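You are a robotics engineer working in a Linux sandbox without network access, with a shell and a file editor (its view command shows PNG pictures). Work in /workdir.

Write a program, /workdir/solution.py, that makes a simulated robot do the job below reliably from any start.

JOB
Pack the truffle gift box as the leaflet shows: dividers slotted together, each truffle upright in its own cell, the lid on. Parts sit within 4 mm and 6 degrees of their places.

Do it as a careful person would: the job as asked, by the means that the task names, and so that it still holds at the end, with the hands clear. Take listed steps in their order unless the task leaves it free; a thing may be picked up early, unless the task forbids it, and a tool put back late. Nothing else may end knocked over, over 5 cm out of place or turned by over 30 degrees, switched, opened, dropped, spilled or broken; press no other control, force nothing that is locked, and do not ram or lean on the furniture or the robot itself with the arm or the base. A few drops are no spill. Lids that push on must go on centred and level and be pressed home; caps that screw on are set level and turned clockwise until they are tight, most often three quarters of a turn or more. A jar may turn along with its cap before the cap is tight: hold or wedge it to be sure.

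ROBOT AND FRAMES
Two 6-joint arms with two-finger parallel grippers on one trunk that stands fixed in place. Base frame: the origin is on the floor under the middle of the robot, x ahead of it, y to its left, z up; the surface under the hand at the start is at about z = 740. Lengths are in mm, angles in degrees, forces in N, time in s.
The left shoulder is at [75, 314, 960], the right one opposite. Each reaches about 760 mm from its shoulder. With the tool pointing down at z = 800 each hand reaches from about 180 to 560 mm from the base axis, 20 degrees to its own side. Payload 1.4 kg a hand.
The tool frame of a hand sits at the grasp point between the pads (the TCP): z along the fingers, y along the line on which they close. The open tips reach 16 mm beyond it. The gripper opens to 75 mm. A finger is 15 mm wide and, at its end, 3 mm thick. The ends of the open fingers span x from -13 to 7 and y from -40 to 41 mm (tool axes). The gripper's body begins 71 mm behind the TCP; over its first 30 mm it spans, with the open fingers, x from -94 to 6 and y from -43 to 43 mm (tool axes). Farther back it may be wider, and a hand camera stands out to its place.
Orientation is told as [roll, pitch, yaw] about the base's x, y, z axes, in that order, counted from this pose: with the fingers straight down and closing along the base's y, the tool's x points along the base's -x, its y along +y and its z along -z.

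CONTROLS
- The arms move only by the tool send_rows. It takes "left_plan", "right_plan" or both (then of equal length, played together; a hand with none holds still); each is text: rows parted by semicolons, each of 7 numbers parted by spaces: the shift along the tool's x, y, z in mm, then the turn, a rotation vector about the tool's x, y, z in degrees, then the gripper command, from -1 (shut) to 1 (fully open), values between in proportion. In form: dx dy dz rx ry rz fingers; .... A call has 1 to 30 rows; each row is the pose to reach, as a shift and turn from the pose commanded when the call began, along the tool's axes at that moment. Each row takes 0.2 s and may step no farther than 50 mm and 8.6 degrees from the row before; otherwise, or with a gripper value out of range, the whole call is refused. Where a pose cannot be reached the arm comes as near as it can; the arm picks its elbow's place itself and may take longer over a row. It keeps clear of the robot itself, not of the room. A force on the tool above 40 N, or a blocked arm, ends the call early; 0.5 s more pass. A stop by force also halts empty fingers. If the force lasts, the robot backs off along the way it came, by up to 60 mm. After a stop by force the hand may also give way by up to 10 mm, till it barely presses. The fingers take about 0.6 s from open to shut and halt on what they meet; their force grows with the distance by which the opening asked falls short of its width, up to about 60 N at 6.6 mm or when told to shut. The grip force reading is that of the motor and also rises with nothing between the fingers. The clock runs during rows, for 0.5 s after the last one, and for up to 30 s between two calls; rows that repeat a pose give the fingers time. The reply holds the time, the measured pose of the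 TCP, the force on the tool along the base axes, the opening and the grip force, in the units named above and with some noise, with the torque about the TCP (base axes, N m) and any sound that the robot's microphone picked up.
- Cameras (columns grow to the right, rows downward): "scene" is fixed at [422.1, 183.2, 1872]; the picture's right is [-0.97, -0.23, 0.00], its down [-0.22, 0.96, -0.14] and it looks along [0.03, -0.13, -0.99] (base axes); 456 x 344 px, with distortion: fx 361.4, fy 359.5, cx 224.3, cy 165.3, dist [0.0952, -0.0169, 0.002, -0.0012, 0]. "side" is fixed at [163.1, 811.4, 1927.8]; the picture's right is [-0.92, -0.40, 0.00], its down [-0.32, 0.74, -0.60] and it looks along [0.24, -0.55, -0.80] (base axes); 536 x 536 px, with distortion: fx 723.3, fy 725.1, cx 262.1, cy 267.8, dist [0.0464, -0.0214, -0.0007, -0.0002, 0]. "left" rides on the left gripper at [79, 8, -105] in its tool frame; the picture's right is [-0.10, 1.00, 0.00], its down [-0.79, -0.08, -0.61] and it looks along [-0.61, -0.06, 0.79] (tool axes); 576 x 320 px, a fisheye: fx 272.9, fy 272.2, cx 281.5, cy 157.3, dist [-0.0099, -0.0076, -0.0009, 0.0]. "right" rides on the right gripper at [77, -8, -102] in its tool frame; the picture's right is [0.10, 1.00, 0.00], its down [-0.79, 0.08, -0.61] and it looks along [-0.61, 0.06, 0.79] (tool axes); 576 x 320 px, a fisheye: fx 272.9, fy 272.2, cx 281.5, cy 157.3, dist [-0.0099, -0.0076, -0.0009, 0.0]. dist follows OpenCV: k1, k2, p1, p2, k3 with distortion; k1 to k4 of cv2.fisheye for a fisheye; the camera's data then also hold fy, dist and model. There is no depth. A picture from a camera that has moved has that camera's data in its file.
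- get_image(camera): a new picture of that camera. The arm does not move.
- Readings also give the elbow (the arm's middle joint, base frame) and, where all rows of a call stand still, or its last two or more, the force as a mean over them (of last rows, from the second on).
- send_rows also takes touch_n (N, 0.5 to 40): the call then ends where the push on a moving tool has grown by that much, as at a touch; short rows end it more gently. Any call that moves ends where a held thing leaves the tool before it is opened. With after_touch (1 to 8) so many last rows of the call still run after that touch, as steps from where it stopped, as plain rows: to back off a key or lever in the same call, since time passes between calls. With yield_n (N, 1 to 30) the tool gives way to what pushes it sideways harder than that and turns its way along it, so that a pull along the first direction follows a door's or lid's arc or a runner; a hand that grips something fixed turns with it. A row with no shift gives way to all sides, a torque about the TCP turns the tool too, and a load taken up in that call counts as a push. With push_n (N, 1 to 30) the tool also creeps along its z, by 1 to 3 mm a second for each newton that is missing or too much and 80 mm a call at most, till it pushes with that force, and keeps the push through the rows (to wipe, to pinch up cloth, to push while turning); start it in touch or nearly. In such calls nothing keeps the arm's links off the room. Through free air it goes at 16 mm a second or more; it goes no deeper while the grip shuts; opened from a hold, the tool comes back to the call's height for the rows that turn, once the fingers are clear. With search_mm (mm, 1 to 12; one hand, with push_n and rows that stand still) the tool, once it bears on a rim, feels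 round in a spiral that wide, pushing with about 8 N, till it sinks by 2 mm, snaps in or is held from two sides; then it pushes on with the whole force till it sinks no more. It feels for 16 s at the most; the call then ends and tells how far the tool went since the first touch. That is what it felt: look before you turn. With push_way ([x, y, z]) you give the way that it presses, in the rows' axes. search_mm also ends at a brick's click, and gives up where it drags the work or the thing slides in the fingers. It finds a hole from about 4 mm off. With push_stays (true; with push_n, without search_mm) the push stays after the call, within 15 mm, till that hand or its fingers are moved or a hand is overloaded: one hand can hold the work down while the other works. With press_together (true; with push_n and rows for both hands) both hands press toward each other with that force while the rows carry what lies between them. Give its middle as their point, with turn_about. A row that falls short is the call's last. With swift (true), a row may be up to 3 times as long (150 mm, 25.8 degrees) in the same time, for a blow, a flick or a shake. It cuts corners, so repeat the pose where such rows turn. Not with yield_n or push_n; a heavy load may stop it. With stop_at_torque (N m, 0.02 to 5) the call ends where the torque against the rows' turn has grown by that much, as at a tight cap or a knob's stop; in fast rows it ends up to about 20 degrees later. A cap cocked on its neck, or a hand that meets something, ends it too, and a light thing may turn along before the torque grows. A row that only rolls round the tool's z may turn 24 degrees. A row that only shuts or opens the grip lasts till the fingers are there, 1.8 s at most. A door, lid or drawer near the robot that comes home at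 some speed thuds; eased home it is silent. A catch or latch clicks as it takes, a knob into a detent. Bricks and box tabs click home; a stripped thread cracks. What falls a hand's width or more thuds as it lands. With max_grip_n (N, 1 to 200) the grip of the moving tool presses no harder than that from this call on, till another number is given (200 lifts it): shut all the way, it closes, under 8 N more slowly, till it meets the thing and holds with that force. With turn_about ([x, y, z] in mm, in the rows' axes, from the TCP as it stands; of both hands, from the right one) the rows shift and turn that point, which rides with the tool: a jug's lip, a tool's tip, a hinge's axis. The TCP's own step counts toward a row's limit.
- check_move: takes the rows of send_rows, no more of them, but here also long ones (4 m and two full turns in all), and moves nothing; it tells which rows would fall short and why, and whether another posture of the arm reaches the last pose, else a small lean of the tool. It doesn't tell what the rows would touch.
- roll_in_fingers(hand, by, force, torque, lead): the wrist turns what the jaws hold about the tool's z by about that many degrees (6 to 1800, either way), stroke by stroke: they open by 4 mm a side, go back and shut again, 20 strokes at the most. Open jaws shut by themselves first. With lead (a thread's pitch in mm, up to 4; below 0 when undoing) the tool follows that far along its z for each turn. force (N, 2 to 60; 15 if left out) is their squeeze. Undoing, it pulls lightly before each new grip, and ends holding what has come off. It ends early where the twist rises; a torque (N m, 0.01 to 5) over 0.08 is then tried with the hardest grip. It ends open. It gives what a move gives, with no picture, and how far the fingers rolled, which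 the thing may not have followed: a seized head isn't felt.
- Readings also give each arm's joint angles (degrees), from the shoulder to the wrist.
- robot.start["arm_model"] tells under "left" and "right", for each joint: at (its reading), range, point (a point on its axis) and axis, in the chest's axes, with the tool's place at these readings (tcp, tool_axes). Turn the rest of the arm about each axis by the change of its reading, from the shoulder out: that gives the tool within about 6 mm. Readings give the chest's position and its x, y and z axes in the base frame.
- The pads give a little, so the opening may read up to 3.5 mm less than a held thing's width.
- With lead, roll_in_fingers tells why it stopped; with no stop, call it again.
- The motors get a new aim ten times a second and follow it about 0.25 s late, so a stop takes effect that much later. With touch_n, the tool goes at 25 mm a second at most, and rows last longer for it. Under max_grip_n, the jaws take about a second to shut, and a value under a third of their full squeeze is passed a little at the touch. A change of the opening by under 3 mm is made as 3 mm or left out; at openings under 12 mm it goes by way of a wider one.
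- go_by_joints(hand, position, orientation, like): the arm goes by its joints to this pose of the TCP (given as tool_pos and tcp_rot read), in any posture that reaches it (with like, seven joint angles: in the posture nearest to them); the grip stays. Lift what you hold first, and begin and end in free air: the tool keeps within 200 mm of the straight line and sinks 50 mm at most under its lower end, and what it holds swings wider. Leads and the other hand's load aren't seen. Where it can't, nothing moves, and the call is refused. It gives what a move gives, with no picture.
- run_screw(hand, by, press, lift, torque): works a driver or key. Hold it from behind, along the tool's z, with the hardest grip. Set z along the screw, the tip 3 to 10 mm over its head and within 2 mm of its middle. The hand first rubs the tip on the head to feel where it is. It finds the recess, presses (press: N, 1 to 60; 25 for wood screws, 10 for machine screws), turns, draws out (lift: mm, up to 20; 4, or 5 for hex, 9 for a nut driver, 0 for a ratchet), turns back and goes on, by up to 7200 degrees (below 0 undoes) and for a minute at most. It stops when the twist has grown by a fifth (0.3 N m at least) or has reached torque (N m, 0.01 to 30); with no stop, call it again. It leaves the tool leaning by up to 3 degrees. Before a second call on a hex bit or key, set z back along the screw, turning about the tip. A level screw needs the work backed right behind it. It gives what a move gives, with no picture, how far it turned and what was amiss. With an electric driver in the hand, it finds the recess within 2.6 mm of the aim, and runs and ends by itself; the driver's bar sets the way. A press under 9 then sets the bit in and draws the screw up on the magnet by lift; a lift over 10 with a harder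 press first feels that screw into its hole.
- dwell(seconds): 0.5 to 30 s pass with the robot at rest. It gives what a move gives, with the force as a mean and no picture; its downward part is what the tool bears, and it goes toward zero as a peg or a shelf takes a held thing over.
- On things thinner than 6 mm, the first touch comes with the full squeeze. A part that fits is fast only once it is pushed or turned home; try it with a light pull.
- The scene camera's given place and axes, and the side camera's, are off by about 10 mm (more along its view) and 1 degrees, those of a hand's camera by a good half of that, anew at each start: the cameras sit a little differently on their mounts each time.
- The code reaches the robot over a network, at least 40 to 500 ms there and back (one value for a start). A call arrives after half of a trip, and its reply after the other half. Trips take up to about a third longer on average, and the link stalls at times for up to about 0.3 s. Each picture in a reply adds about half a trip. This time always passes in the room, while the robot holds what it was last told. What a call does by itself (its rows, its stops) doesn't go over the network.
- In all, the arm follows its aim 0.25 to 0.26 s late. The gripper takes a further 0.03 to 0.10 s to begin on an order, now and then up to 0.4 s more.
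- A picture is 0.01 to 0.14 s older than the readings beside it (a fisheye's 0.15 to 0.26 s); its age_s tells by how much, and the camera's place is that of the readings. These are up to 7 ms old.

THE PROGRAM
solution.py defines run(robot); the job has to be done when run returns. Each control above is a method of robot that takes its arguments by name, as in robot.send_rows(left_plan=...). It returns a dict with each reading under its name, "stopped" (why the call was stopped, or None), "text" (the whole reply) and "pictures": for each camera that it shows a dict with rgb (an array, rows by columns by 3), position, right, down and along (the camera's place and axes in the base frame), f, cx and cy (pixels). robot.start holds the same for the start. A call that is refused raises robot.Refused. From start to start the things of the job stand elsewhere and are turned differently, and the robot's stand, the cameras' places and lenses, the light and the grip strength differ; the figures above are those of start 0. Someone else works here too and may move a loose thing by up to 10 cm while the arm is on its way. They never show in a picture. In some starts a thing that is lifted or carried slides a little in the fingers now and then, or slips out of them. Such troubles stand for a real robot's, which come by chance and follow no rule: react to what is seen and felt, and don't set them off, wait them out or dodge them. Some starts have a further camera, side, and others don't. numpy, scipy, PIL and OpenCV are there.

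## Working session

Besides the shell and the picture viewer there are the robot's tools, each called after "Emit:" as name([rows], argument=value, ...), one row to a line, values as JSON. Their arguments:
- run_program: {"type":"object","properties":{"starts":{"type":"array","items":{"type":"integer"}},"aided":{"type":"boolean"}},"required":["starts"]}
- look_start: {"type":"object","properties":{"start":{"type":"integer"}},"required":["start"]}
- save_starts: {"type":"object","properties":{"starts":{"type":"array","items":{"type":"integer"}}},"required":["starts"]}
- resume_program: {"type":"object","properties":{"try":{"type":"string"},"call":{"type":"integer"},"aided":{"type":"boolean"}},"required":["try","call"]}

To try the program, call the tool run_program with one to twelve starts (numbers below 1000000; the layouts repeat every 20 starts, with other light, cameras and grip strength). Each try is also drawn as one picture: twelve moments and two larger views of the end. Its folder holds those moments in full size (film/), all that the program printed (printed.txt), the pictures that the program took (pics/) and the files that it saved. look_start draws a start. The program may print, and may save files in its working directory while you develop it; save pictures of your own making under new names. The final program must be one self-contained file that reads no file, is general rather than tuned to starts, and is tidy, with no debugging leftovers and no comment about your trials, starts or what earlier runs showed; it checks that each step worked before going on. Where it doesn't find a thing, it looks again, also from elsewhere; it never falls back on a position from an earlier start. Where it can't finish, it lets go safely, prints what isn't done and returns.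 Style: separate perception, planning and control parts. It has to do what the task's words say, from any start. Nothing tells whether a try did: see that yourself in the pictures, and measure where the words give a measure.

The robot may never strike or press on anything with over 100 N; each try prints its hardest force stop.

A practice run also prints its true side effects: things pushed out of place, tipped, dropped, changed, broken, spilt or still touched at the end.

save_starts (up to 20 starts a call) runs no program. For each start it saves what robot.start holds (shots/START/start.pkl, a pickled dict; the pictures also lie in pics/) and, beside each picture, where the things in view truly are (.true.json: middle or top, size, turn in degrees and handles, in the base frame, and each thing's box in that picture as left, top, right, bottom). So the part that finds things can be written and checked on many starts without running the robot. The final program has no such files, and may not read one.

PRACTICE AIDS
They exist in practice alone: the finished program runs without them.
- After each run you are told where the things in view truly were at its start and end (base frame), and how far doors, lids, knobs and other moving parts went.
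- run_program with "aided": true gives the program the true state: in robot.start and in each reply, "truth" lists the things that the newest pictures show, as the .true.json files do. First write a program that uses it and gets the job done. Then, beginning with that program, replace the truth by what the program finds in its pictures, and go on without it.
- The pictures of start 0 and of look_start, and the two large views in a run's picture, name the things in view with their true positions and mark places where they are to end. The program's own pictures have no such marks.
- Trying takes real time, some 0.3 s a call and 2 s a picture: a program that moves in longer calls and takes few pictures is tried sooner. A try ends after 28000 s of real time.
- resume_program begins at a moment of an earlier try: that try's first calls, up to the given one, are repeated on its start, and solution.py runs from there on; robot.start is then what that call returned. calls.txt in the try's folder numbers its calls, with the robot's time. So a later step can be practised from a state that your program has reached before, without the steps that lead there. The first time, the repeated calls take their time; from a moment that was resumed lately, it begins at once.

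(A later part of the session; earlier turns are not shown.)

```bash
cd /workdir && f=runs/104_start9046/notes.txt; n=$(grep -n "step push the left" $f | head -1 | cut -d: -f1); tail -n +$n $f | grep -vE " (fit|flavour|peak|stance|checkpoint) " | head -150 | cut -c1-200
```

```text
 580 1143 step push the left tray back
 581 1145 move left [320.74 339.34 872.08] [-1.32  1.07  1.97  0.56 -0.5   0.56] [ 3.6  0.8 -0.4] 0.10 74.60 None
 582 1146 locate left left tray 1.00 [ 1.6  -1.73  0.28 -1.36  0.01 -0.07]
 582 1146 pushed [447.24 354.52 740.  ] -2.61 [592.78 359.96 740.  ] -0.89
 583 1148 move left [279.76 364.38 779.43] [ 1.18  2.68  1.55 -0.05  0.44  0.08] [ 0.8 -0.1  0.9] 0.00 74.60 None
 584 1153 move left [424.83 361.15 760.84] [-35.09  -1.21   5.33   0.04   8.16  -0.21] [-3.   0.4  8.1] 0.10 74.60 None
 585 1155 move left [405.54 360.61 831.47] [ 0.7  -0.51  0.6   0.11 -0.11  0.19] [ 2.1 -0.6 -2.3] 0.10 74.60 None
 586 1156 move left [454.37 339.24 869.16] [-0.73 -1.88 -0.81 -0.39  0.2  -0.78] [-0.7 -0.1 -1.7] 0.10 74.60 None
 587 1157 locate left left tray 0.99 [ 9.34  6.88  2.18 -0.2   0.05  0.09]
 587 1157 pushed [589.11 360.56 740.  ] -0.43 [592.78 359.96 740.  ] -0.89
 587 1157 step push the right tray back
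 587 1157 step check the truffles
 588 1160 move left [428.65  65.32 842.56] [ 0.   -0.51  2.55  0.12 -0.22  0.42] [ 1.3 -1.5  0.5] 0.00 74.60 None
 589 1161 locate left box 0.83 [ 0.94  0.21 -0.1   1.08  0.13  0.49]
 590 1164 move left [373.05  -2.7  837.73] [ 0.38  1.13 -2.27 -0.04  0.05 -0.11] [-2.6  2.  -0.8] 0.00 74.60 None
 591 1165 locate left box 0.85 [-1.54 -0.61 -0.11 -1.44  0.12 -0.49]
 591 1166 inspect +1.2,+1.5 +0.0,-0.4 +2.4,+1.8 -0.3,+0.4 +0.5,-1.2 +0.2,+0.7 +1.3,-0.4 +1.2,+0.8 +0.4,-0.3 +1.5,+0.2 +1.5,+0.1 -0.0,+0.3
 592 1169 move left [457.27  80.01 826.77] [0.16 1.08 1.29 0.4  0.5  0.43] [ 6.7 -4.1  0.5] 0.10 31.20 None
 593 1171 locate left box 0.81 [13.22 18.1   0.06 22.06 -2.8  -4.77]
 594 1173 locate left box 0.50 [-12.11  11.92   0.22  -1.83   1.22  -0.95]
 595 1176 locate left box 0.78 [ -0.66 -32.94  -0.4  -20.48   1.65   5.45]
 596 1178 locate left box 0.78 [-0.04  0.14  0.01 -0.05 -0.    0.15]
 597 1179 move left [459.31  78.78 797.99] [-0.71 -0.6   0.26  0.06 -0.33  0.27] [-7.7  4.8  1.3] 0.10 31.20 None
 598 1180 locate left box 0.79 [-0.22 -0.31  0.06 -0.72  0.15  0.29]
 598 1180 steer [-0.96  0.27  0.52 -0.29 -0.    0.19]
 599 1182 move left [460.01  79.02 785.63] [ 0.09 -1.02  0.99 -0.14 -0.16  0.03] [-5.   1.9  1.1] 0.00 31.20 None
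 600 1183 locate left box 0.78 [ 1.7   2.52  0.06  2.16 -0.32 -0.41]
 600 1183 steer [-2.02 -2.15  2.32 -0.2   0.38 -0.12]
 601 1185 move left [458.31  81.04 785.15] [ 0.56 -1.    0.59 -0.42 -0.26 -0.28] [ 2.7 -2.6  1.8] 0.10 31.20 None
 602 1187 locate left box 0.79 [ 0.32  0.95 -0.02  0.22 -0.05 -0.02]
 602 1187 steer [-0.28 -1.29 -0.42 -0.07  0.28 -0.31]
 603 1190 move left [457.87  80.52 785.49] [ 1.45 -1.78  0.3  -0.51 -0.12 -0.68] [ 3.5 -2.6  3.2] 0.10 31.20 None
 604 1192 locate left box 0.80 [-0.63  0.24 -0.11 -0.12 -0.02  0.03]
 604 1192 steer [ 0.09 -1.19 -0.38  0.16  0.03 -0.3 ]
 605 1195 move left [457.18  80.29 785.42] [ 1.95 -1.89 -0.05 -0.47 -0.25 -0.57] [ 4.  -2.3  1.9] 0.10 31.20 None
 606 1200 move left [456.2   81.11 785.  ] [ 0.95 -1.09 -0.45 -0.47 -0.15 -0.37] [ 0.1 -0.3  2. ] 1.50 22.60 None
 607 1202 move left [456.1   81.21 785.  ] [ 0.85 -0.99 -0.45 -0.47 -0.15 -0.37] [ 1.3 -1.   0.8] 0.10 28.60 None
 608 1204 move left [455.29  82.24 822.31] [ 0.05  0.01 -3.05 -0.37  0.15 -0.38] [ 4.9 -2.9 -0.7] 0.00 28.60 None
 609 1205 locate left box 0.78 [-0.43 -0.71 -0.06 -1.02  0.24  0.2 ]
 609 1205 centred [1.04 1.85] []
 610 1208 move left [429.84  67.81 839.63] [ 0.74  1.18 -0.34  0.12  0.03  0.27] [ 4.6 -3.  -0.4] 0.00 74.90 None
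 611 1210 locate left box 0.84 [-0.97  1.65  0.08  0.86 -0.12  0.56]
 612 1212 move left [370.36  -4.74 840.29] [-1.27  0.16  0.29 -0.23  0.33 -0.54] [ 4.2 -3.3 -0.1] 0.10 74.90 None
 613 1213 locate left box 0.84 [-0.86 -1.15  0.02 -1.8   0.1  -0.47]
 613 1215 inspect +1.3,+1.5 +0.2,-0.4 +1.3,+1.8 -0.3,+0.4 +0.4,-1.3 +0.1,+0.8 +1.2,-0.4 +1.2,+0.8 +0.4,-0.3 +1.5,+0.2 +1.7,+0.0 -0.0,+0.3
 613 1215 step match the arms
 614 1218 move left [283.23 309.74 868.65] [ 3.2  -0.21 -1.48  0.31 -0.55  0.24] [ 1.8 -0.1  0.4] 0.20 74.90 None
 615 1219 move left [403.81 202.41 866.13] [-2.65  0.35  1.1  -0.19  0.01  0.33] [0.  0.3 1.2] 0.10 74.90 None
 616 1222 move right [384.66  18.67 846.7 ] [-1.83  1.96  1.8   0.66  0.22  0.71] [-3.1 -3.2  0.5] 0.00 74.90 None
 617 1223 locate right box 0.83 [-3.7   4.77  0.67  0.09  0.3  -0.27]
 618 1225 locate left box 0.87 [ 5.12 -2.62 -0.54  5.08 -0.58 -0.08]
 619 1226 locate left box 0.88 [ 0.03 -0.    0.    0.02  0.01  0.01]
 619 1226 match [ 2.55  5.47 -0.    0.    0.   -0.54]
 619 1226 step put the lid on
 620 1228 move left [279.46 308.02 869.54] [-0.52 -1.9  -0.54 -0.36 -0.21 -0.51] [ 3.5 -0.2  0.1] 0.10 74.90 None
 621 1230 move right [ 550.35 -274.23  850.93] [-2.04 -2.58  0.91 -0.28 -0.36 -0.65] [-0.9 -0.2  0.4] 0.10 74.90 None
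 622 1232 locate right lid 0.98 [ 9.55  6.17 -1.33  1.41  0.7  -0.37]
 623 1234 move right [ 634.04 -275.92  818.58] [-1.44  0.59  0.34  0.3  -0.04  0.56] [-9.6 -0.4  0.1] 0.00 48.00 None
 624 1235 locate right lid 0.94 [-1.66  0.06 -0.33 -0.69  0.03  0.21]
 625 1236 move right [ 634.4  -277.52  804.95] [-0.97  0.64  1.65 -0.02  0.27  0.31] [0.9 0.5 2.5] 0.00 48.00 None
 626 1237 move right [ 634.99 -278.51  784.73] [-0.37 -0.36  1.45 -0.03 -0.13  0.11] [1.  1.  1.5] 0.00 48.00 None
 627 1238 move right [ 635.29 -278.71  783.12] [-0.07 -0.56 -0.15  0.05 -0.13  0.05] [-7.8 -0.4  1.4] 0.10 48.00 None
 628 1239 locate right lid 0.93 [ 0.03 -0.43  0.11 -0.03  0.03 -0.04]
 628 1239 knob [-0.83  0.5  -0.04 -0.14 -0.04 -0.06]
 629 1242 move right [ 636.49 -278.81  782.8 ] [ 1.17 -0.38 -0.38  0.2  -0.17 -0.18] [6.5 1.  1. ] 44.20 22.60 None
 630 1244 move right [ 634.49 -278.71  802.03] [-0.83 -0.28 -5.18  0.13  0.33 -0.13] [ 1.9  0.1 -3.9] 42.90 22.60 None
 631 1248 move right [ 507.67 -276.65  881.67] [ 2.32  1.79 -3.57  0.13  0.71 -0.13] [ 3.5 -0.1 -0.8] 43.40 22.60 None
 632 1251 move left [402.2  204.44 863.88] [-2.03  0.96 -1.    0.39  0.25  0.25] [-3.   0.4  0.1] 0.10 74.90 None
 633 1252 locate left box 0.90 [-0.49  0.21 -0.06  0.01  0.01 -0.04]
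 634 1258 move right [411.39  19.94 830.28] [ 0.91  1.97  0.03 -0.08  0.35  0.03] [ 0.8 -0.1  0. ] 43.40 22.60 None
 635 1259 locate left box 0.75 [-0.11 -0.15  0.09 -0.03  0.01 -0.01]
 635 1259 in_hand 0.91 [2.34 2.14 1.13 0.51 0.48 0.44]
 635 1259 lid [ 2.34  2.14 56.13  0.51  0.48  0.44] [] []
 636 1261 move right [413.11  15.52 816.06] [ 0.66 -1.21 -1.11 -0.22 -0.01 -0.04] [-0.7  0.7  0. ] 43.10 22.60 None
 637 1262 move right [413.22  16.62 815.96] [ 0.76 -0.11 -1.21 -0.22 -0.01  0.06] [-2.7 -3.  -0.1] 43.30 22.60 None
 638 1264 move right [412.62  16.02 815.87] [ 0.16 -0.71 -1.31 -0.31 -0.01  0.02] [ 1.5  1.8 -0.6] 43.70 22.60 None
 639 1265 move right [412.73  17.03 817.06] [ 0.26  0.29 -0.11 -0.22 -0.01  0.06] [-1.1 -1.4 -2.4] 43.30 22.60 None
 640 1266 locate left box 0.57 [-0.64 -0.9   0.39 -0.08  0.02 -0.  ]
 640 1266 in_hand 0.88 [ 0.12  0.57 -0.6   0.22 -0.05 -0.62]
 640 1266 lid [-0.33  1.11 42.31  0.22  0.17 -0.56] [] []
 641 1268 move right [413.22  16.52 816.75] [ 0.31 -0.12 -1.02 -0.09  0.14 -0.62] [ 2.4  3.2 -1.7] 43.50 22.60 None
 642 1269 move right [412.93  16.62 817.25] [ 0.01 -0.02 -0.52 -0.09  0.04 -0.32] [ 3.5  3.7 -1.7] 43.10 22.60 None
 643 1271 move right [412.93  16.62 817.25] [ 0.01 -0.02 -0.52 -0.09  0.04 -0.32] [ 2.8  3.7 -1.3] 43.50 22.60 None
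 644 1272 move right [413.11  15.22 817.7 ] [ 0.21 -1.42 -0.02  0.27 -0.26 -0.15] [ 2.6  3.5 -1.4] 43.60 22.60 None
 645 1273 locate left box 0.76 [-0.02  0.33 -0.22 -0.14  0.03 -0.  ]
 645 1273 in_hand 0.88 [ 0.74  0.22 -0.72 -0.02 -0.03  0.44]
 645 1273 lid [-1.12  0.69 42.24 -0.28 -0.29  0.29] [] []
 646 1275 move right [414.42  17.62 820.61] [ 1.26  1.69  2.18  0.21 -0.19  0.35] [-3.5 -3.9 -0.9] 43.60 22.60 None
 647 1277 move right [413.41  15.62 818.72] [ 0.26 -0.31  0.28  0.03  0.01  0.36] [-1.3  0.   0.2] 43.80 22.60 None
 648 1278 move right [413.41  15.62 818.72] [ 0.26 -0.31  0.28  0.03  0.01  0.36] [0.  0.4 0.6] 42.80 22.60 None
 649 1279 move right [412.71  15.12 818.01] [-0.44 -0.81 -0.42  0.12  0.11  0.1 ] [ 1.5  2.1 -0.1] 43.00 22.60 None
 650 1281 locate left box 0.65 [ 1.55  0.35 -0.11  0.13 -0.03 -0.01]
 650 1281 in_hand 0.86 [-1.67 -0.7   0.9  -0.23  0.07  0.05]
 650 1281 lid [-2.99  0.63 43.44 -0.12 -0.05  0.15] [] []
 651 1282 move right [412.14  17.23 817.62] [-0.43 -0.31  0.06  0.06 -0.13  0.16] [-3.6 -3.1 -0.1] 43.80 22.60 None
 652 1284 move right [413.15  18.73 817.92] [ 0.57  1.19  0.36  0.06 -0.03  0.06] [-3.4 -4.1  0. ] 43.10 22.60 None
 653 1285 move right [412.26  18.93 817.63] [-0.33  1.39  0.06 -0.03  0.07  0.02] [-0.6 -1.2  0.7] 42.80 22.60 None
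 654 1287 move right [411.85  17.83 816.64] [-0.73  0.29 -0.94 -0.12  0.17 -0.03] [ 1.4  0.4 -1.3] 43.80 22.60 None
 655 1288 locate left box 0.66 [-1.55 -1.53  0.63 -0.13  0.04  0.  ]
 655 1288 in_hand 0.86 [ 0.91  0.2  -0.1   0.1  -0.15 -0.76]
 655 1288 lid [ 0.54  1.81 41.97  0.27 -0.04 -0.79] [] []
 656 1292 move right [412.35  17.73 804.73] [ 0.13  0.04  3.6   0.12 -0.12 -0.13] [-0.4 -0.4  5.9] 43.50 22.60 None
 657 1294 locate left box 0.57 [ 0.18 -0.25  0.18 -0.04  0.01  0.  ]
 657 1294 in_hand 0.83 [ 0.77  0.31  0.77 -0.3   0.04  0.06]
 657 1294 lid [ 1.3   1.49 30.83 -0.24 -0.17 -0.84] [] []
 658 1300 move right [413.44  17.62 801.17] [ 1.23 -0.06 10.    0.12 -1.12 -0.23] [-1.6  0.5 17.1] 43.30 22.80 None
 659 1304 move right [413.65  18.83 803.46] [ 1.43  1.14  1.3   0.21 -1.22 -0.18] [-0.2 -0.6 -0.6] 43.70 22.80 None
 660 1306 move right [412.45  18.03 802.62] [ 0.23  0.34  0.5   0.39 -0.82 -0.2 ] [ 3.7  2.7 -1.1] 0.00 47.80 None
 661 1308 move right [412.93  16.92 871.14] [ 0.73 -0.76 -1.    0.12 -0.52 -0.13] [ 3.3  3.7 -0.3] 0.00 47.80 None
 662 1309 locate left box 0.58 [-0.32 -3.63 -0.67 -0.03  0.01  0.02]
 662 1309 in_hand 0.92 [ 1.5   2.14  0.3  -0.09 -0.1  -0.98]
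 662 1309 lid [ 1.5   2.14 30.3  -0.09 -0.1  -0.98] [] []
 662 1309 step check the truffles under the lid
 663 1312 move right [ 275.94 -311.69  871.06] [-4.   -1.72  1.06 -0.18 -0.24 -0.66] [-1.1  0.9 -0.5] 0.10 47.80 None
 664 1314 move left [430.86  64.22 842.9 ] [-1.02 -0.73  2.8  -0.12 -0.42  0.39] [-3.9  2.5  1.3] 0.00 74.90 None
 665 1316 locate left box 0.64 [ 1.34 -1.36 -1.58 -4.26 -0.09 -0.15]
 666 1319 move left [378.73  -4.91 837.84] [ 1.   -0.36 -2.12 -0.13  0.39 -0.63] [-0.8  0.6 -0.3] 0.10 74.90 None
 667 1320 locate left box 0.76 [-2.    0.91  0.3  -0.29  0.22  0.54]
 667 1321 through +4.1,-3.2 +0.6,+1.0 -4.4,-5.8 +1.5,+2.5 -0.9,+5.0 +0.8,+1.9 +3.3,-5.2 +3.1,+3.4 -2.9,-5.8 +1.5,-0.5 +2.6,-3.0 -0.0,-0.4
 667 1321 step take the lid off again
 668 1324 move left [283.95 312.33 873.73] [ 3.9   2.24  3.71  0.36 -0.2   0.44] [ 3.2 -0.4  0.2] 0.10 74.90 None
 669 1326 move right [359.99 -34.42 850.  ] [-0.17  1.76  0.02  0.23 -0.14 -0.4 ] [-3.5 -3.1  0.3] 0.00 74.60 None
 670 1328 locate right lid 0.93 [ 1.47  1.89  0.28  0.41 -0.09 -0.09]
 671 1330 move right [415.42  20.94 842.42] [-0.1   2.82  2.12  0.57  0.21  0.64] [-3.3 -4.  -0.5] 0.00 48.50 None
 672 1331 locate right lid 0.89 [ 1.16  1.24 -0.01 -0.79 -0.08  0.31]
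 673 1333 move right [413.33  19.34 827.6 ] [-0.93  0.06  2.23  0.03  0.31  0.56] [ 0.2 -0.6  1.1] 0.10 48.50 None
 674 1334 move right [413.93  19.73 805.75] [-0.33  0.46  0.33 -0.07 -0.09 -0.18] [-1.7 -1.3  1.4] 0.20 48.50 None
 675 1335 locate right lid 0.86 [ 0.    0.36 -0.05 -0.04 -0.08 -0.01]
 675 1335 knob [ 0.35  0.15  0.42 -0.12  0.17 -0.13]
 676 1339 move right [414.42  19.03 804.86] [ 0.33 -0.47 -0.73 -0.12  0.06 -0.13] [-3.4 -4.1  0.5] 42.40 22.60 None
 677 1342 move right [413.72  18.13 824.7 ] [-0.37 -1.37 -4.93 -0.49  0.36 -0.08] [-0.4  0.3 -3.3] 42.90 22.60 None
 678 1347 move right [283.87  22.63 904.83] [-0.25  3.12 -2.69  0.25  0.3   0.27] [ 2.3  2.5 -0.6] 43.00 22.60 None
 679 1352 move right [ 633.53 -280.31  855.5 ] [-1.35 -3.84  5.61 -0.4  -0.4  -0.72] [-4.9 -0.5 -1.2] 43.20 22.60 None
 680 1356 move right [ 631.81 -281.31  788.62] [-3.64 -4.86  4.74 -0.39  0.2  -0.62] [1.9 0.4 0.7] 42.50 22.60 None
 681 1357 move right [ 632.22 -281.2   787.09] [-3.24 -4.76  3.24 -0.21 -0.   -0.54] [ 4.5 -0.6  0. ] 0.10 30.70 None
 682 1359 move right [ 635.73 -281.01  849.65] [ 0.26 -4.56  5.84 -0.23 -0.7  -0.54] [-6.6 -0.4 -0.1] 0.00 30.70 None
 682 1359 step check the truffles
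 683 1361 move right [ 280.87 -312.37  868.85] [ 0.9  -2.39 -1.23 -0.28  0.41  0.08] [-1.7  0.6  0.8] 0.10 30.70 None
 684 1364 move left [430.11  62.38 840.84] [-2.16 -1.91  0.75 -0.2  -0.32  0.05] [-3.8  2.7  0.7] 0.00 74.90 None
 685 1365 locate left box 0.85 [ 1.4   0.38 -0.35  2.04  0.22 -0.14]
 686 1368 move left [374.97  -5.35 837.24] [-1.36 -0.31 -2.69 -0.21  0.69 -0.73] [ 5.2 -3.4 -0.6] 0.00 74.90 None
 687 1369 locate left box 0.85 [-0.84 -0.2  -0.1  -2.61  0.28 -0.02]
 687 1370 inspect +4.1,-4.4 +0.3,+0.8 -4.8,-6.3 +1.5,+2.3 -1.2,+5.2 +0.4,+2.0 +3.4,-5.8 +2.7,+3.4 -3.2,-5.2 +1.5,-0.6 +1.8,-2.9 -0.4,-0.7
 688 1376 move left [381.03  82.73 827.67] [-0.09  0.04  0.79  0.2  -0.22  0.34] [ 2.8 -3.3 -0.2] 0.00 30.00 None
 689 1377 locate left box 0.85 [ 1.76 -0.11  0.17  1.17 -0.35 -0.14]
 690 1378 move left [381.35  84.58 801.67] [ 0.28  0.23  2.77  0.06 -0.17 -0.01] [-0.9  0.   1.8] 0.10 30.00 None
 691 1379 move left [380.34  85.18 799.97] [-0.72  0.83  1.07  0.06 -0.17 -0.01] [ 1.1 -0.3  1. ] 0.10 30.00 None
 692 1380 locate left box 0.84 [-0.4   0.55 -0.09  0.7  -0.02 -0.01]
 692 1380 steer [ 1.46  0.39  1.91 -0.1  -0.01  0.08]
 693 1381 move left [380.54  84.98 798.15] [-0.56  1.66 -0.07  0.04 -0.09  0.08] [-2.9  2.3  1. ] 0.10 30.00 None
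```

View /workdir/runs/104_start9046/film.png

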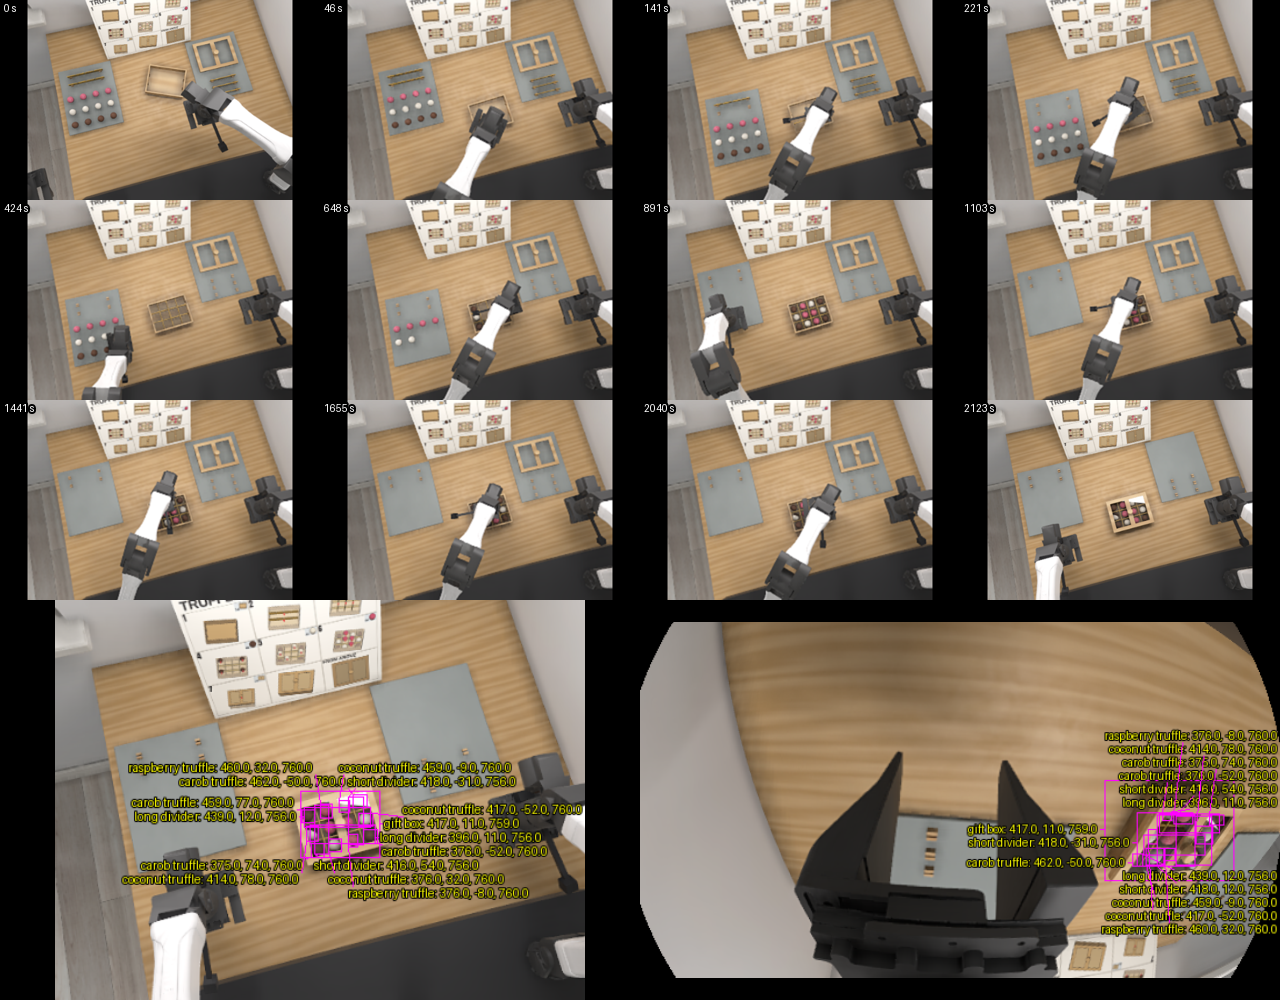

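```bash
cd /workdir && f=runs/104_start9046/notes.txt; awk '$1>=687' $f | grep -E " (inspect|centred|TROUBLE|strays|through|rescued|righting|out|placed|survey|step|lid) " | cut -c1-230 | sed 's/\[(.*)\] /[...] /' | head -90; awk '$1>=687' $f | grep -E " stance " | awk '$5>0.03' | head -20
```

```text
 687 1370 inspect +4.1,-4.4 +0.3,+0.8 -4.8,-6.3 +1.5,+2.3 -1.2,+5.2 +0.4,+2.0 +3.4,-5.8 +2.7,+3.4 -3.2,-5.2 +1.5,-0.6 +1.8,-2.9 -0.4,-0.7
 702 1401 centred [ 3.2 -4.8] []
 717 1433 centred [-4.84 -5.96] []
 734 1460 centred [ 0.97 -1.39] []
 753 1503 centred [3.94 4.69] []
 765 1523 centred [ 4.34 -1.37] []
 785 1562 centred [2.92 1.08] []
 801 1587 centred [-3.76 -1.7 ] []
 812 1606 centred [ 2.26 -0.67] []
 816 1614 inspect +2.6,-4.7 +0.2,+0.8 -4.4,-5.8 +1.1,-1.3 None +0.2,+1.9 +4.1,-1.0 +2.8,+1.0 -3.7,-1.5 +1.4,-0.8 +2.1,-0.3 -0.5,-0.8
 816 1614 TROUBLE check the truffles a truffle is missing from its cell
 830 1653 strays [('car', 463, -45, 745), ('coc', 418, -45, 745), ('car', 377, -44, 745), ('coc', 461, -1, 745), ('ras', 421, -2, 745), ('ras', 379, -1, 745), ('ras', 464, 38, 745), ('ras', 422, 35, 745), ('coc', 380, 43, 745), ('
 834 1668 inspect +2.7,-4.6 +0.5,+0.6 -4.4,-6.1 +0.9,-1.2 None +0.3,+2.0 +4.0,-1.0 +2.8,+1.1 -3.6,-1.6 +1.4,-0.8 +1.9,-0.4 -0.5,-0.9
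 834 1668 TROUBLE check the truffles a truffle is missing from its cell
 848 1705 strays [('car', 462, -45, 745), ('coc', 417, -46, 745), ('car', 377, -45, 745), ('coc', 461, -1, 745), ('ras', 421, -2, 745), ('ras', 378, -1, 745), ('ras', 463, 37, 745), ('ras', 422, 35, 745), ('coc', 379, 43, 745), ('
 852 1718 inspect +2.5,-4.6 +0.5,+0.7 -4.3,-6.2 +0.9,-1.2 +2.1,+6.6 +0.3,+1.9 +3.8,-0.9 +2.7,+1.1 -3.6,-1.7 +1.3,-0.7 +2.0,-0.2 -0.4,-0.9
 867 1746 centred [ 3.08 -0.81] []
 878 1767 centred [-2.64 -6.48] []
 891 1787 centred [4.17 4.54] []
 906 1811 centred [ 0.57 -0.9 ] []
 916 1827 centred [-0.47  1.04] []
 931 1851 centred [-0.36 -0.36] []
 935 1859 inspect +2.7,-0.3 +0.4,+0.8 -2.6,-5.7 +0.8,-1.1 +2.4,+5.8 +0.1,+2.0 +0.6,-0.9 -0.2,+0.8 -0.2,-0.8 +1.5,-0.7 +2.0,-0.3 -0.5,-1.0
 945 1878 centred [ 0.21 -0.11] []
 958 1902 centred [-2.3  -2.42] []
 969 1922 centred [4.5  4.34] []
 973 1931 inspect +0.6,-0.1 +0.4,+0.8 -2.4,-2.3 +0.7,-1.2 None +0.3,+1.9 +0.6,-0.9 -0.2,+0.7 -0.2,-0.6 +1.4,-0.8 +2.1,-0.4 -0.5,-0.9
 973 1931 TROUBLE check the truffles a truffle is missing from its cell
 987 1967 strays [('car', 463, -45, 745), ('coc', 418, -46, 745), ('car', 377, -45, 745), ('coc', 461, -4, 745), ('ras', 421, -2, 745), ('ras', 378, -1, 745), ('ras', 463, 37, 745), ('ras', 421, 38, 745), ('coc', 379, 39, 745), ('
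 991 1980 inspect +0.6,-0.2 +0.3,+0.9 -2.4,-2.1 +1.0,-1.2 None +0.1,+1.9 +0.6,-0.9 -0.1,+0.7 -0.3,-0.5 +1.3,-0.8 +2.1,-0.3 -0.4,-0.8
 991 1980 TROUBLE check the truffles a truffle is missing from its cell
1005 2018 strays [('car', 462, -45, 745), ('coc', 418, -45, 745), ('car', 377, -44, 745), ('coc', 461, -4, 745), ('ras', 421, -2, 745), ('ras', 378, -1, 745), ('ras', 463, 37, 745), ('ras', 421, 38, 745), ('coc', 379, 39, 745), ('
1009 2031 inspect +0.5,-0.2 +0.6,+0.5 -2.5,-2.0 +1.0,-1.2 +4.7,+8.1 +0.3,+1.9 +0.6,-1.0 -0.2,+0.6 -0.2,-0.7 +1.3,-0.7 +2.2,-0.4 -0.5,-0.8
1024 2061 centred [ 1.44 -1.99] []
1039 2088 centred [4.35 8.86] []
1043 2096 inspect +0.5,-0.1 +0.6,+0.8 +1.6,-2.2 +1.0,-1.2 +5.2,+8.2 +0.2,+1.9 +0.7,-0.9 -0.2,+0.8 -0.3,-0.6 +1.4,-0.8 +2.0,-0.4 -0.5,-0.8
1058 2123 centred [ 1.98 -2.45] []
1071 2144 centred [4.62 8.91] []
1075 2153 inspect +0.7,-0.2 +0.3,+0.8 +1.7,-2.0 +0.9,-1.1 +5.1,+8.4 +0.2,+1.9 +0.7,-0.9 -0.1,+0.7 -0.2,-0.7 +1.3,-0.8 +1.7,-0.3 -0.6,-0.9
1090 2181 centred [ 2.38 -0.68] []
1101 2200 centred [5.05 9.78] []
1105 2208 inspect +0.9,-0.3 +0.5,+0.8 +2.2,-0.3 +1.0,-1.2 +5.0,+8.2 +0.2,+2.0 +0.7,-0.9 -0.2,+0.7 -0.2,-0.7 +1.4,-0.8 +2.2,-0.4 -0.4,-0.9
1123 2238 centred [5.03 9.21] []
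1123 2238 TROUBLE check the truffles a truffle stays off its place
1131 2257 inspect +0.7,-0.1 +1.0,+0.6 +2.2,-0.2 +1.1,-1.2 +7.2,+5.1 +0.3,+1.9 +0.6,-0.9 -0.2,+0.6 -0.2,-0.7 +1.4,-0.8 +2.1,-0.5 -0.5,-0.8
1142 2278 centred [5.01 6.44] []
1146 2286 inspect +0.6,-0.1 +0.4,+0.7 +2.0,-0.2 +1.1,-1.4 +2.9,+4.7 +0.2,+2.0 +0.7,-0.9 -0.2,+0.9 -0.2,-0.7 +1.4,-0.7 +2.2,-0.4 -0.4,-1.0
1165 2314 centred [4.26 9.25] []
1169 2322 inspect +0.6,-0.1 +0.9,+0.6 +2.0,-0.2 +0.8,-1.1 +5.1,+8.2 +0.3,+2.0 +0.6,-0.9 -0.2,+0.8 -0.2,-0.6 +1.3,-0.8 +2.0,-0.3 -0.4,-0.8
1182 2344 centred [4.74 9.49] []
1186 2351 inspect +0.6,-0.1 +0.4,+0.8 +2.1,-0.3 +1.1,-1.2 +5.2,+8.1 +0.2,+2.0 +0.6,-1.0 -0.2,+0.8 -0.2,-0.7 +1.4,-0.8 +1.9,-0.3 -0.6,-0.8
1203 2382 centred [4.95 9.02] []
1203 2382 TROUBLE check the truffles a truffle stays off its place
1211 2401 inspect +0.6,-0.1 +0.5,+0.7 +2.2,-0.3 +1.1,-1.1 +4.6,+8.2 +0.3,+1.9 +0.6,-0.9 -0.2,+0.7 -0.2,-0.8 +1.4,-0.7 +2.0,-0.4 -0.5,-0.8
1227 2426 centred [4.74 8.89] []
1231 2433 inspect +0.6,-0.1 +0.3,+0.8 +2.1,-0.2 +0.9,-1.2 +3.7,+4.7 +0.2,+2.0 +0.6,-0.9 -0.1,+0.8 -0.2,-0.7 +1.4,-0.8 +2.0,-0.4 -0.5,-0.7
1246 2459 centred [5.08 8.77] []
1250 2467 inspect +0.6,-0.1 +0.3,+0.7 +2.1,-0.2 +0.8,-1.0 +8.3,+5.2 +0.1,+1.9 +0.7,-0.9 -0.2,+0.7 -0.2,-0.8 +1.4,-0.8 +2.0,-0.3 -0.6,-0.8
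1261 2486 centred [7.11 5.24] []
1265 2495 inspect +0.6,-0.2 +0.5,+0.9 +2.0,-0.1 +0.7,-1.1 None +0.2,+1.9 +0.7,-0.9 -0.2,+0.9 -0.2,-0.5 +1.4,-0.7 +2.0,-0.4 -0.5,-0.8
1265 2495 TROUBLE check the truffles a truffle is missing from its cell
1265 2495 step match the arms
1274 2515 step put the lid on
1277 2520 locate right lid 0.97 [-3.55  3.82 -0.32  0.62 -0.09 -0.29]
1279 2522 locate right lid 0.93 [-0.71  0.16 -0.31 -0.69  0.03  0.28]
1282 2525 locate right lid 0.92 [ 1.11 -0.55  0.16 -0.03  0.11 -0.05]
1289 2541 lid [ 0.41  2.58 56.75  0.92  0.44  0.17] [] []
1294 2547 lid [-1.19  1.32 39.78  0.01 -0.06 -0.02] [] []
1296 2552 lid [ 0.58  1.07 30.82  0.11 -0.25 -0.86] [] []
1301 2564 lid [ 1.05  0.64 30.41  0.11  0.01 -1.03] [] []
1301 2564 step check the truffles under the lid
1306 2575 through +0.6,+0.3 +0.8,+1.4 +2.3,+0.3 +1.7,-0.8 +0.9,+2.1 +0.8,-0.5 +0.5,+0.8 +0.2,-0.3 +1.9,-0.4 +2.9,+0.3 -0.3,-0.4
 816 1613 stance 0.68 0.15 0.10
 816 1613 stance 0.71 0.13 0.10
 830 1645 stance 0.46 0.05 1.00
 830 1646 stance 0.48 0.06 1.00
 830 1648 stance 0.51 0.05 1.00
 830 1648 stance 0.45 0.17 1.00
 830 1649 stance 0.49 0.07 1.00
 830 1650 stance 0.46 0.07 1.00
 830 1650 stance 0.46 0.13 1.00
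 830 1651 stance 0.49 0.07 1.00
 830 1653 stance 0.66 0.07 0.10
 834 1667 stance 0.68 0.13 0.10
 834 1667 stance 0.69 0.13 0.10
 848 1699 stance 0.43 0.07 1.00
 848 1703 stance 0.50 0.06 1.00
 973 1930 stance 0.63 0.15 0.10
 973 1930 stance 0.62 0.16 0.10
 987 1962 stance 0.46 0.12 1.00
 987 1963 stance 0.48 0.07 1.00
 987 1964 stance 0.48 0.13 1.00
```

```bash
cd /workdir && python - <<'EOF'
import cv2,numpy as np,glob
ims=[]
for n in (685,687,814,816,1041,1043,1039,1034):
    p=[f for k in (0,1,-1) for f in glob.glob('runs/104_start9046/pics/%03d_left.png'%(n+k))][0]
    a=cv2.imread(p)[::-1,::-1][40:320,110:470].copy(); a=cv2.resize(a,None,fx=1.35,fy=1.35,interpolation=cv2.INTER_CUBIC); cv2.putText(a,p[-13:],(4,14),0,.5,(0,255,0)); ims.append(a)
cv2.imwrite('/tmp/a.png',np.vstack([np.hstack(ims[:4]),np.hstack(ims[4:])]))
EOF
awk '$1>=1024 && $1<=1043' runs/104_start9046/notes.txt | cut -c1-170
```

```text
1024 2061 locate left box 0.82 [-2.29 -0.44 -0.27 -1.08  0.16 -0.01]
1024 2061 fit carob 0.60 [-0.05  3.92  0.    0.  ]
1024 2061 centred [ 1.44 -1.99] []
1025 2064 move left [422.05  83.74 827.58] [-0.99  0.78 -0.29  0.33  0.05  0.41] [ 4.5 -3.1 -0.9] 0.10 30.70 None
1026 2065 locate left box 0.83 [ 0.01  3.07  0.02 -0.03 -0.23  0.54]
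1027 2067 move left [421.12  82.59 803.07] [ 1.12 -0.45  3.11 -0.15  0.12  0.2 ] [0.4 1.1 1.2] 0.10 30.70 None
1028 2067 move left [419.61  82.98 800.95] [-0.38 -0.05  1.01 -0.14  0.22  0.2 ] [1.1 0.  1.5] 0.00 30.70 None
1029 2069 locate left box 0.81 [-0.23  0.11  0.03  0.42 -0.16  0.12]
1029 2069 steer [0.59 0.31 1.47 0.3  0.33 0.12]
1030 2070 move left [419.36  82.96 798.7 ] [-0.74  0.55 -0.75 -0.13 -0.1  -0.17] [ 2. -1.  0.] 0.10 30.70 None
1031 2071 locate left box 0.82 [-0.01 -0.11  0.02 -0.21 -0.04  0.07]
1031 2071 steer [ 0.57  0.87 -1.48 -0.08  0.11 -0.23]
1032 2072 move left [419.91  81.64 788.82] [-1.01 -0.18  0.14  0.06 -0.08 -0.4 ] [-4.5  3.3  1.7] 0.00 30.70 None
1033 2073 locate left box 0.81 [-0.05  0.54  0.02  0.29  0.02 -0.01]
1033 2073 steer [-0.56 -0.04  1.35  0.   -0.23 -0.3 ]
1034 2075 move left [420.42  81.35 788.21] [-0.44 -1.05  0.62  0.28 -0.07 -0.71] [-2.5  2.6  1.5] 0.10 30.70 None
1035 2077 locate left box 0.81 [-0.13 -0.3   0.02  0.21  0.   -0.01]
1035 2077 steer [-0.91 -0.36  0.31 -0.05 -0.19 -0.31]
1036 2082 move left [417.84  84.17 787.91] [-3.04  1.75  0.22  0.4   0.42 -0.38] [ 2.4 -3.   3.5] 1.00 15.10 None
1037 2085 move left [419.35  83.06 787.91] [-1.54  0.65  0.12  0.18  0.03 -0.4 ] [-2.   1.6  0.8] 0.20 23.00 None
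1038 2087 move left [421.09  82.87 825.2 ] [ 0.16  0.45 -2.68 -0.03 -0.26 -0.32] [-0.1  0.4 -1.3] 0.00 23.00 None
1039 2088 locate left box 0.81 [ 1.98 -1.42  0.17 -0.53  0.09 -0.17]
1039 2088 fit coconut 0.86 [-0.31  0.73 -0.    0.  ]
1039 2088 centred [4.35 8.86] []
1040 2090 move left [431.61  67.72 839.44] [-0.45  0.68 -0.44  0.45  0.15 -0.69] [ 2.3 -1.4 -0.6] 0.10 74.90 None
1041 2091 locate left box 0.86 [ 0.34 -0.94  0.29 -0.13  0.1   0.3 ]
1042 2094 move left [377.14  -4.33 841.19] [-0.61 -0.63  1.1  -0.43  0.13 -0.31] [-1.7  0.5 -0.6] 0.20 74.90 None
1043 2095 locate left box 0.87 [-2.18  0.83 -0.39 -1.47  0.19 -0.34]
1043 2095 fit carob 0.75 [-0.09  0.01  0.   -0.  ]
1043 2095 flavour carob 0.90 [132.56   0.     0.     0.39   1.63  12.8    0.  ]
1043 2095 stance 0.75 0.00 0.10
1043 2095 fit carob 0.66 [-0.25 -0.02  0.    0.  ]
1043 2095 flavour carob 0.89 [62.1   0.    0.    0.58  1.28  6.46  0.  ]
1043 2095 stance 0.66 0.00 0.10
1043 2095 fit carob 0.79 [ 0.21  0.11 -0.   -0.  ]
1043 2095 flavour carob 0.89 [129.21   0.     0.     4.67   1.46  11.54   2.92]
1043 2095 stance 0.79 0.00 0.10
1043 2095 fit carob 0.81 [0.02 0.06 0.   0.  ]
1043 2095 flavour carob 0.84 [118.67   0.     0.     0.37   0.    15.73   7.2 ]
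1043 2095 stance 0.81 0.00 0.10
1043 2096 fit coconut 0.66 [ 0.89 -0.64 -0.   -0.  ]
1043 2096 flavour coconut 0.78 [ 1.03 98.44  0.    6.09 11.5  12.01  6.71]
1043 2096 stance 0.66 0.00 0.10
1043 2096 fit coconut 0.79 [ 0.11 -0.02  0.   -0.  ]
1043 2096 flavour coconut 0.88 [  0.   117.13   0.     8.29   8.02   8.83   0.44]
1043 2096 stance 0.79 0.00 0.10
1043 2096 fit coconut 0.78 [-0.05  0.07  0.    0.  ]
1043 2096 flavour coconut 0.96 [  0.   115.17   0.    30.18   3.03   2.38   0.  ]
1043 2096 stance 0.78 0.00 0.10
1043 2096 fit coconut 0.78 [-0.16 -0.01  0.    0.  ]
1043 2096 flavour coconut 0.89 [  0.   117.16   0.    11.33   5.15  10.06   0.45]
1043 2096 stance 0.78 0.00 0.10
1043 2096 fit raspberry 0.76 [ 0.1  -0.16  0.   -0.  ]
1043 2096 flavour raspberry 0.95 [  0.98   0.   141.4    0.     0.     5.84   1.23]
1043 2096 stance 0.76 0.00 0.10
1043 2096 fit raspberry 0.81 [-0.04  0.1   0.   -0.  ]
1043 2096 flavour raspberry 0.96 [  5.15   0.   138.56   0.     0.     6.47   0.  ]
1043 2096 stance 0.81 0.00 0.10
1043 2096 fit raspberry 0.73 [-0.04 -0.22  0.   -0.  ]
1043 2096 flavour raspberry 0.96 [  6.12   0.   113.54   0.     0.63   3.76   0.63]
1043 2096 stance 0.73 0.00 0.10
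1043 2096 fit raspberry 0.69 [-0.01 -0.02  0.    0.  ]
1043 2096 flavour raspberry 0.96 [  2.66   0.   102.32   0.     0.     4.54   0.  ]
1043 2096 stance 0.69 0.00 0.10
1043 2096 inspect +0.5,-0.1 +0.6,+0.8 +1.6,-2.2 +1.0,-1.2 +5.2,+8.2 +0.2,+1.9 +0.7,-0.9 -0.2,+0.8 -0.3,-0.6 +1.4,-0.8 +2.0,-0.4 -0.5,-0.8Traceback (most recent call last):
  File "<stdin>", line 4, in <module>
IndexError: list index out of range
```

View /tmp/a.png

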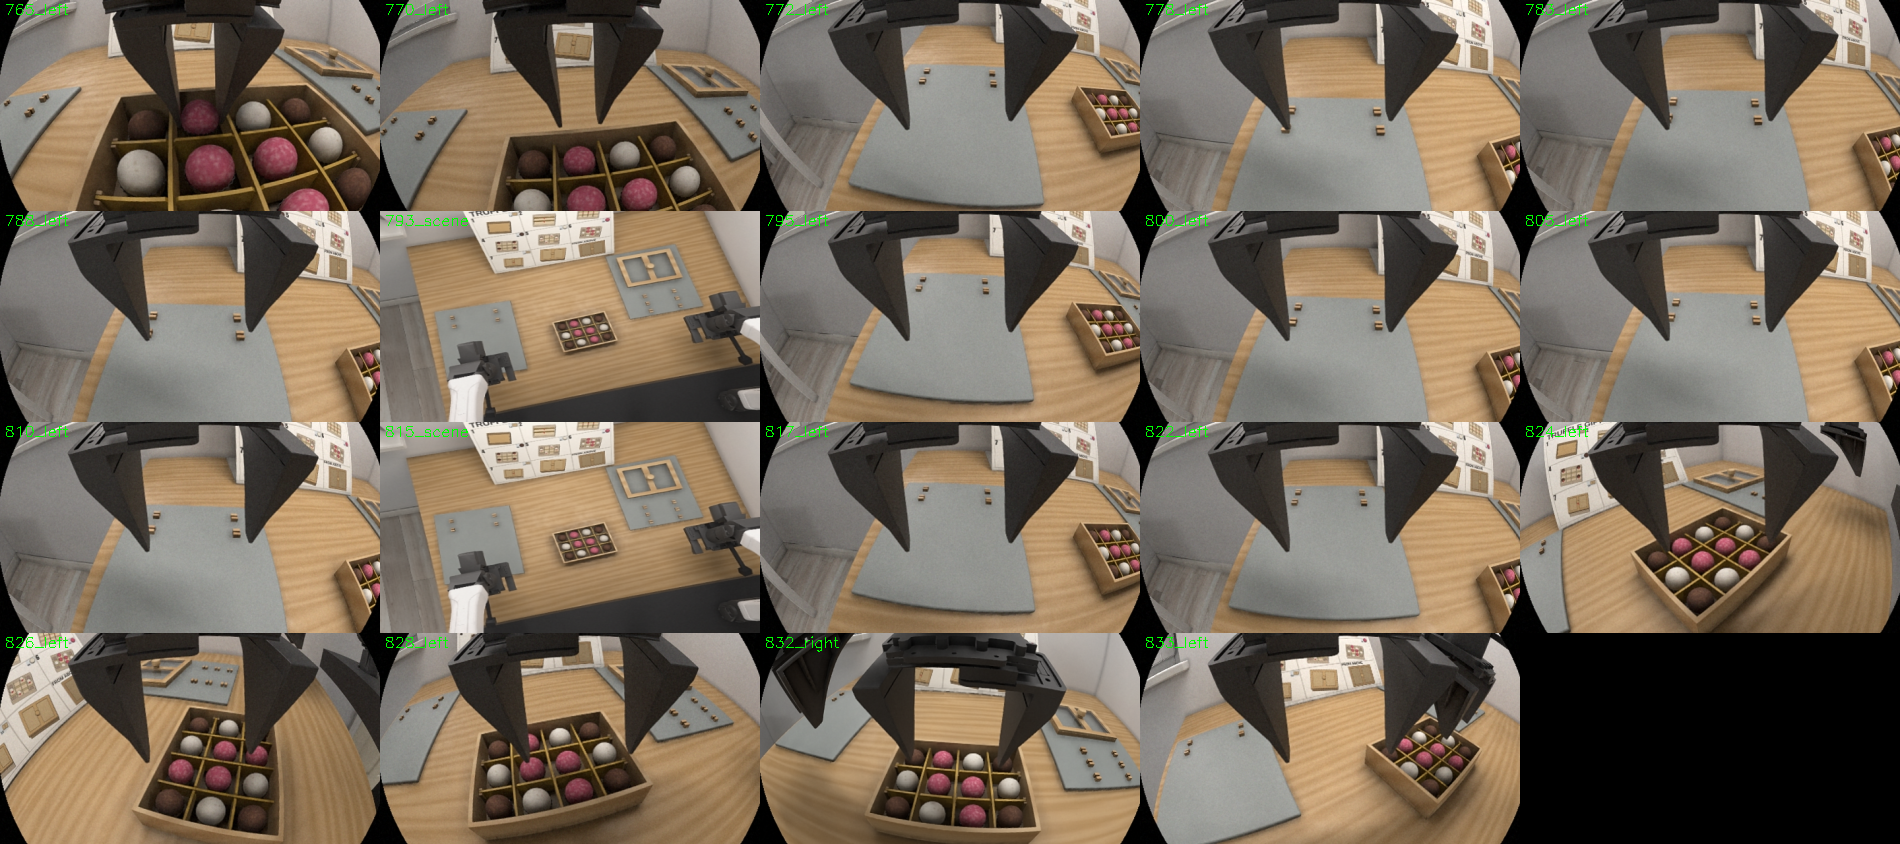

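```bash
cd /workdir && python - <<'EOF'
import cv2,numpy as np,glob
ims=[]
for n in (685,687,753,814,816,1041,1043,1039,1035):
    p=sorted(glob.glob('runs/104_start9046/fit_%03d_*locate.jpg'%n))[0]
    a=cv2.imread(p)[60:640,220:940].copy(); a=cv2.resize(a,None,fx=.88,fy=.88,interpolation=cv2.INTER_AREA); cv2.putText(a,str(n),(4,14),0,.5,(0,255,0)); ims.append(a)
cv2.imwrite('/tmp/a.png',np.vstack([np.hstack(ims[i:i+3]) for i in (0,3,6)]))
EOF
ls runs/104_start9046/pics | tail -3; awk '$1>=734 && $1<=753' runs/104_start9046/notes.txt | cut -c1-170
```

```text
996_left.png
998_left.json
998_left.png
 734 1460 locate left box 0.80 [-0.98 -1.53 -0.12  1.14 -0.32 -0.34]
 734 1460 fit carob 0.70 [ 3.72 -0.54  0.   -0.  ]
 734 1460 centred [ 0.97 -1.39] []
 735 1462 move left [423.62  78.03 824.13] [-1.68 -0.59 -3.49 -0.2   0.35  0.39] [ 0.8 -0.4 -1.9] 0.10 31.20 None
 736 1464 locate left box 0.84 [-11.33 -12.98  -0.35 -14.2    1.93   2.92]
 737 1466 locate left box 0.81 [14.43 17.65  0.07 15.37 -2.23 -2.98]
 738 1468 locate left box 0.79 [ 0.01 -0.16 -0.05 -0.01 -0.04 -0.21]
 739 1469 move left [422.31  80.25 804.24] [ 1.04 -1.6   4.47 -0.44 -0.25  0.11] [-0.6 -0.6  0.5] 0.10 31.20 None
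 740 1470 move left [421.09  81.76 800.98] [-0.16 -0.1   1.27 -0.13 -0.16 -0.09] [-3.   2.6  0.1] 0.00 31.20 None
 741 1471 locate left box 0.80 [-0.64  0.94 -0.02  0.17 -0.13  0.16]
 741 1471 steer [ 0.77 -0.46  2.03  0.01  0.26 -0.03]
 742 1472 move left [421.26  81.36 798.27] [ 0.54  0.29 -0.2  -0.03  0.02 -0.06] [-3.6  2.8  1. ] 0.00 31.20 None
 743 1473 locate left box 0.79 [-0.61  0.44 -0.05  0.23  0.    0.04]
 743 1473 steer [ 1.12 -0.96 -0.85  0.09 -0.02 -0.04]
 744 1475 move left [419.62  81.14 788.47] [-0.13  1.16  0.97  0.08  0.22 -0.19] [-0.4  0.7  2.8] 0.10 31.20 None
 745 1476 locate left box 0.76 [-0.85  1.12 -0.01  0.16  0.01  0.28]
 745 1476 steer [ 1.64 -0.44  1.    0.52 -0.11 -0.11]
 746 1479 move left [418.39  80.72 787.09] [-0.93  2.34  0.55  0.29  0.85 -0.38] [-0.4  0.1  1.6] 0.30 31.20 None
 747 1480 locate left box 0.75 [-0.39 -0.27 -0.29 -0.06  0.11 -0.37]
 747 1480 steer [ 1.67  1.42 -0.66  0.27 -0.3   0.08]
 748 1483 move left [418.88  79.49 786.88] [-1.81  2.82 -0.23  0.49  0.91 -0.42] [-3.7  3.   1.1] 0.10 31.20 None
 749 1485 locate left box 0.77 [ 0.04 -0.27  0.29 -0.02 -0.09  0.44]
 749 1485 steer [ 0.43  0.84 -0.81  0.47 -0.2  -0.29]
 750 1496 move left [415.85  81.18 786.74] [-4.81  4.52 -0.23  0.8   1.2   0.1 ] [-0.7  0.6  2.2] 1.70 18.00 None
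 751 1500 move left [418.17  79.06 787.11] [-2.51  2.42 -0.03  0.37  0.62  0.07] [-2.8  1.5  0.4] 0.10 24.00 None
 752 1501 move left [421.5   77.05 823.39] [ 0.79  0.42 -3.93 -0.06  0.04  0.04] [ 1.1 -0.5 -1.5] 0.10 24.00 None
 753 1503 locate left box 0.80 [ 1.05 -0.86 -0.13 -0.66  0.08 -0.44]
 753 1503 fit coconut 0.78 [-5.12  0.49 -0.    0.  ]
 753 1503 centred [3.94 4.69] []
```

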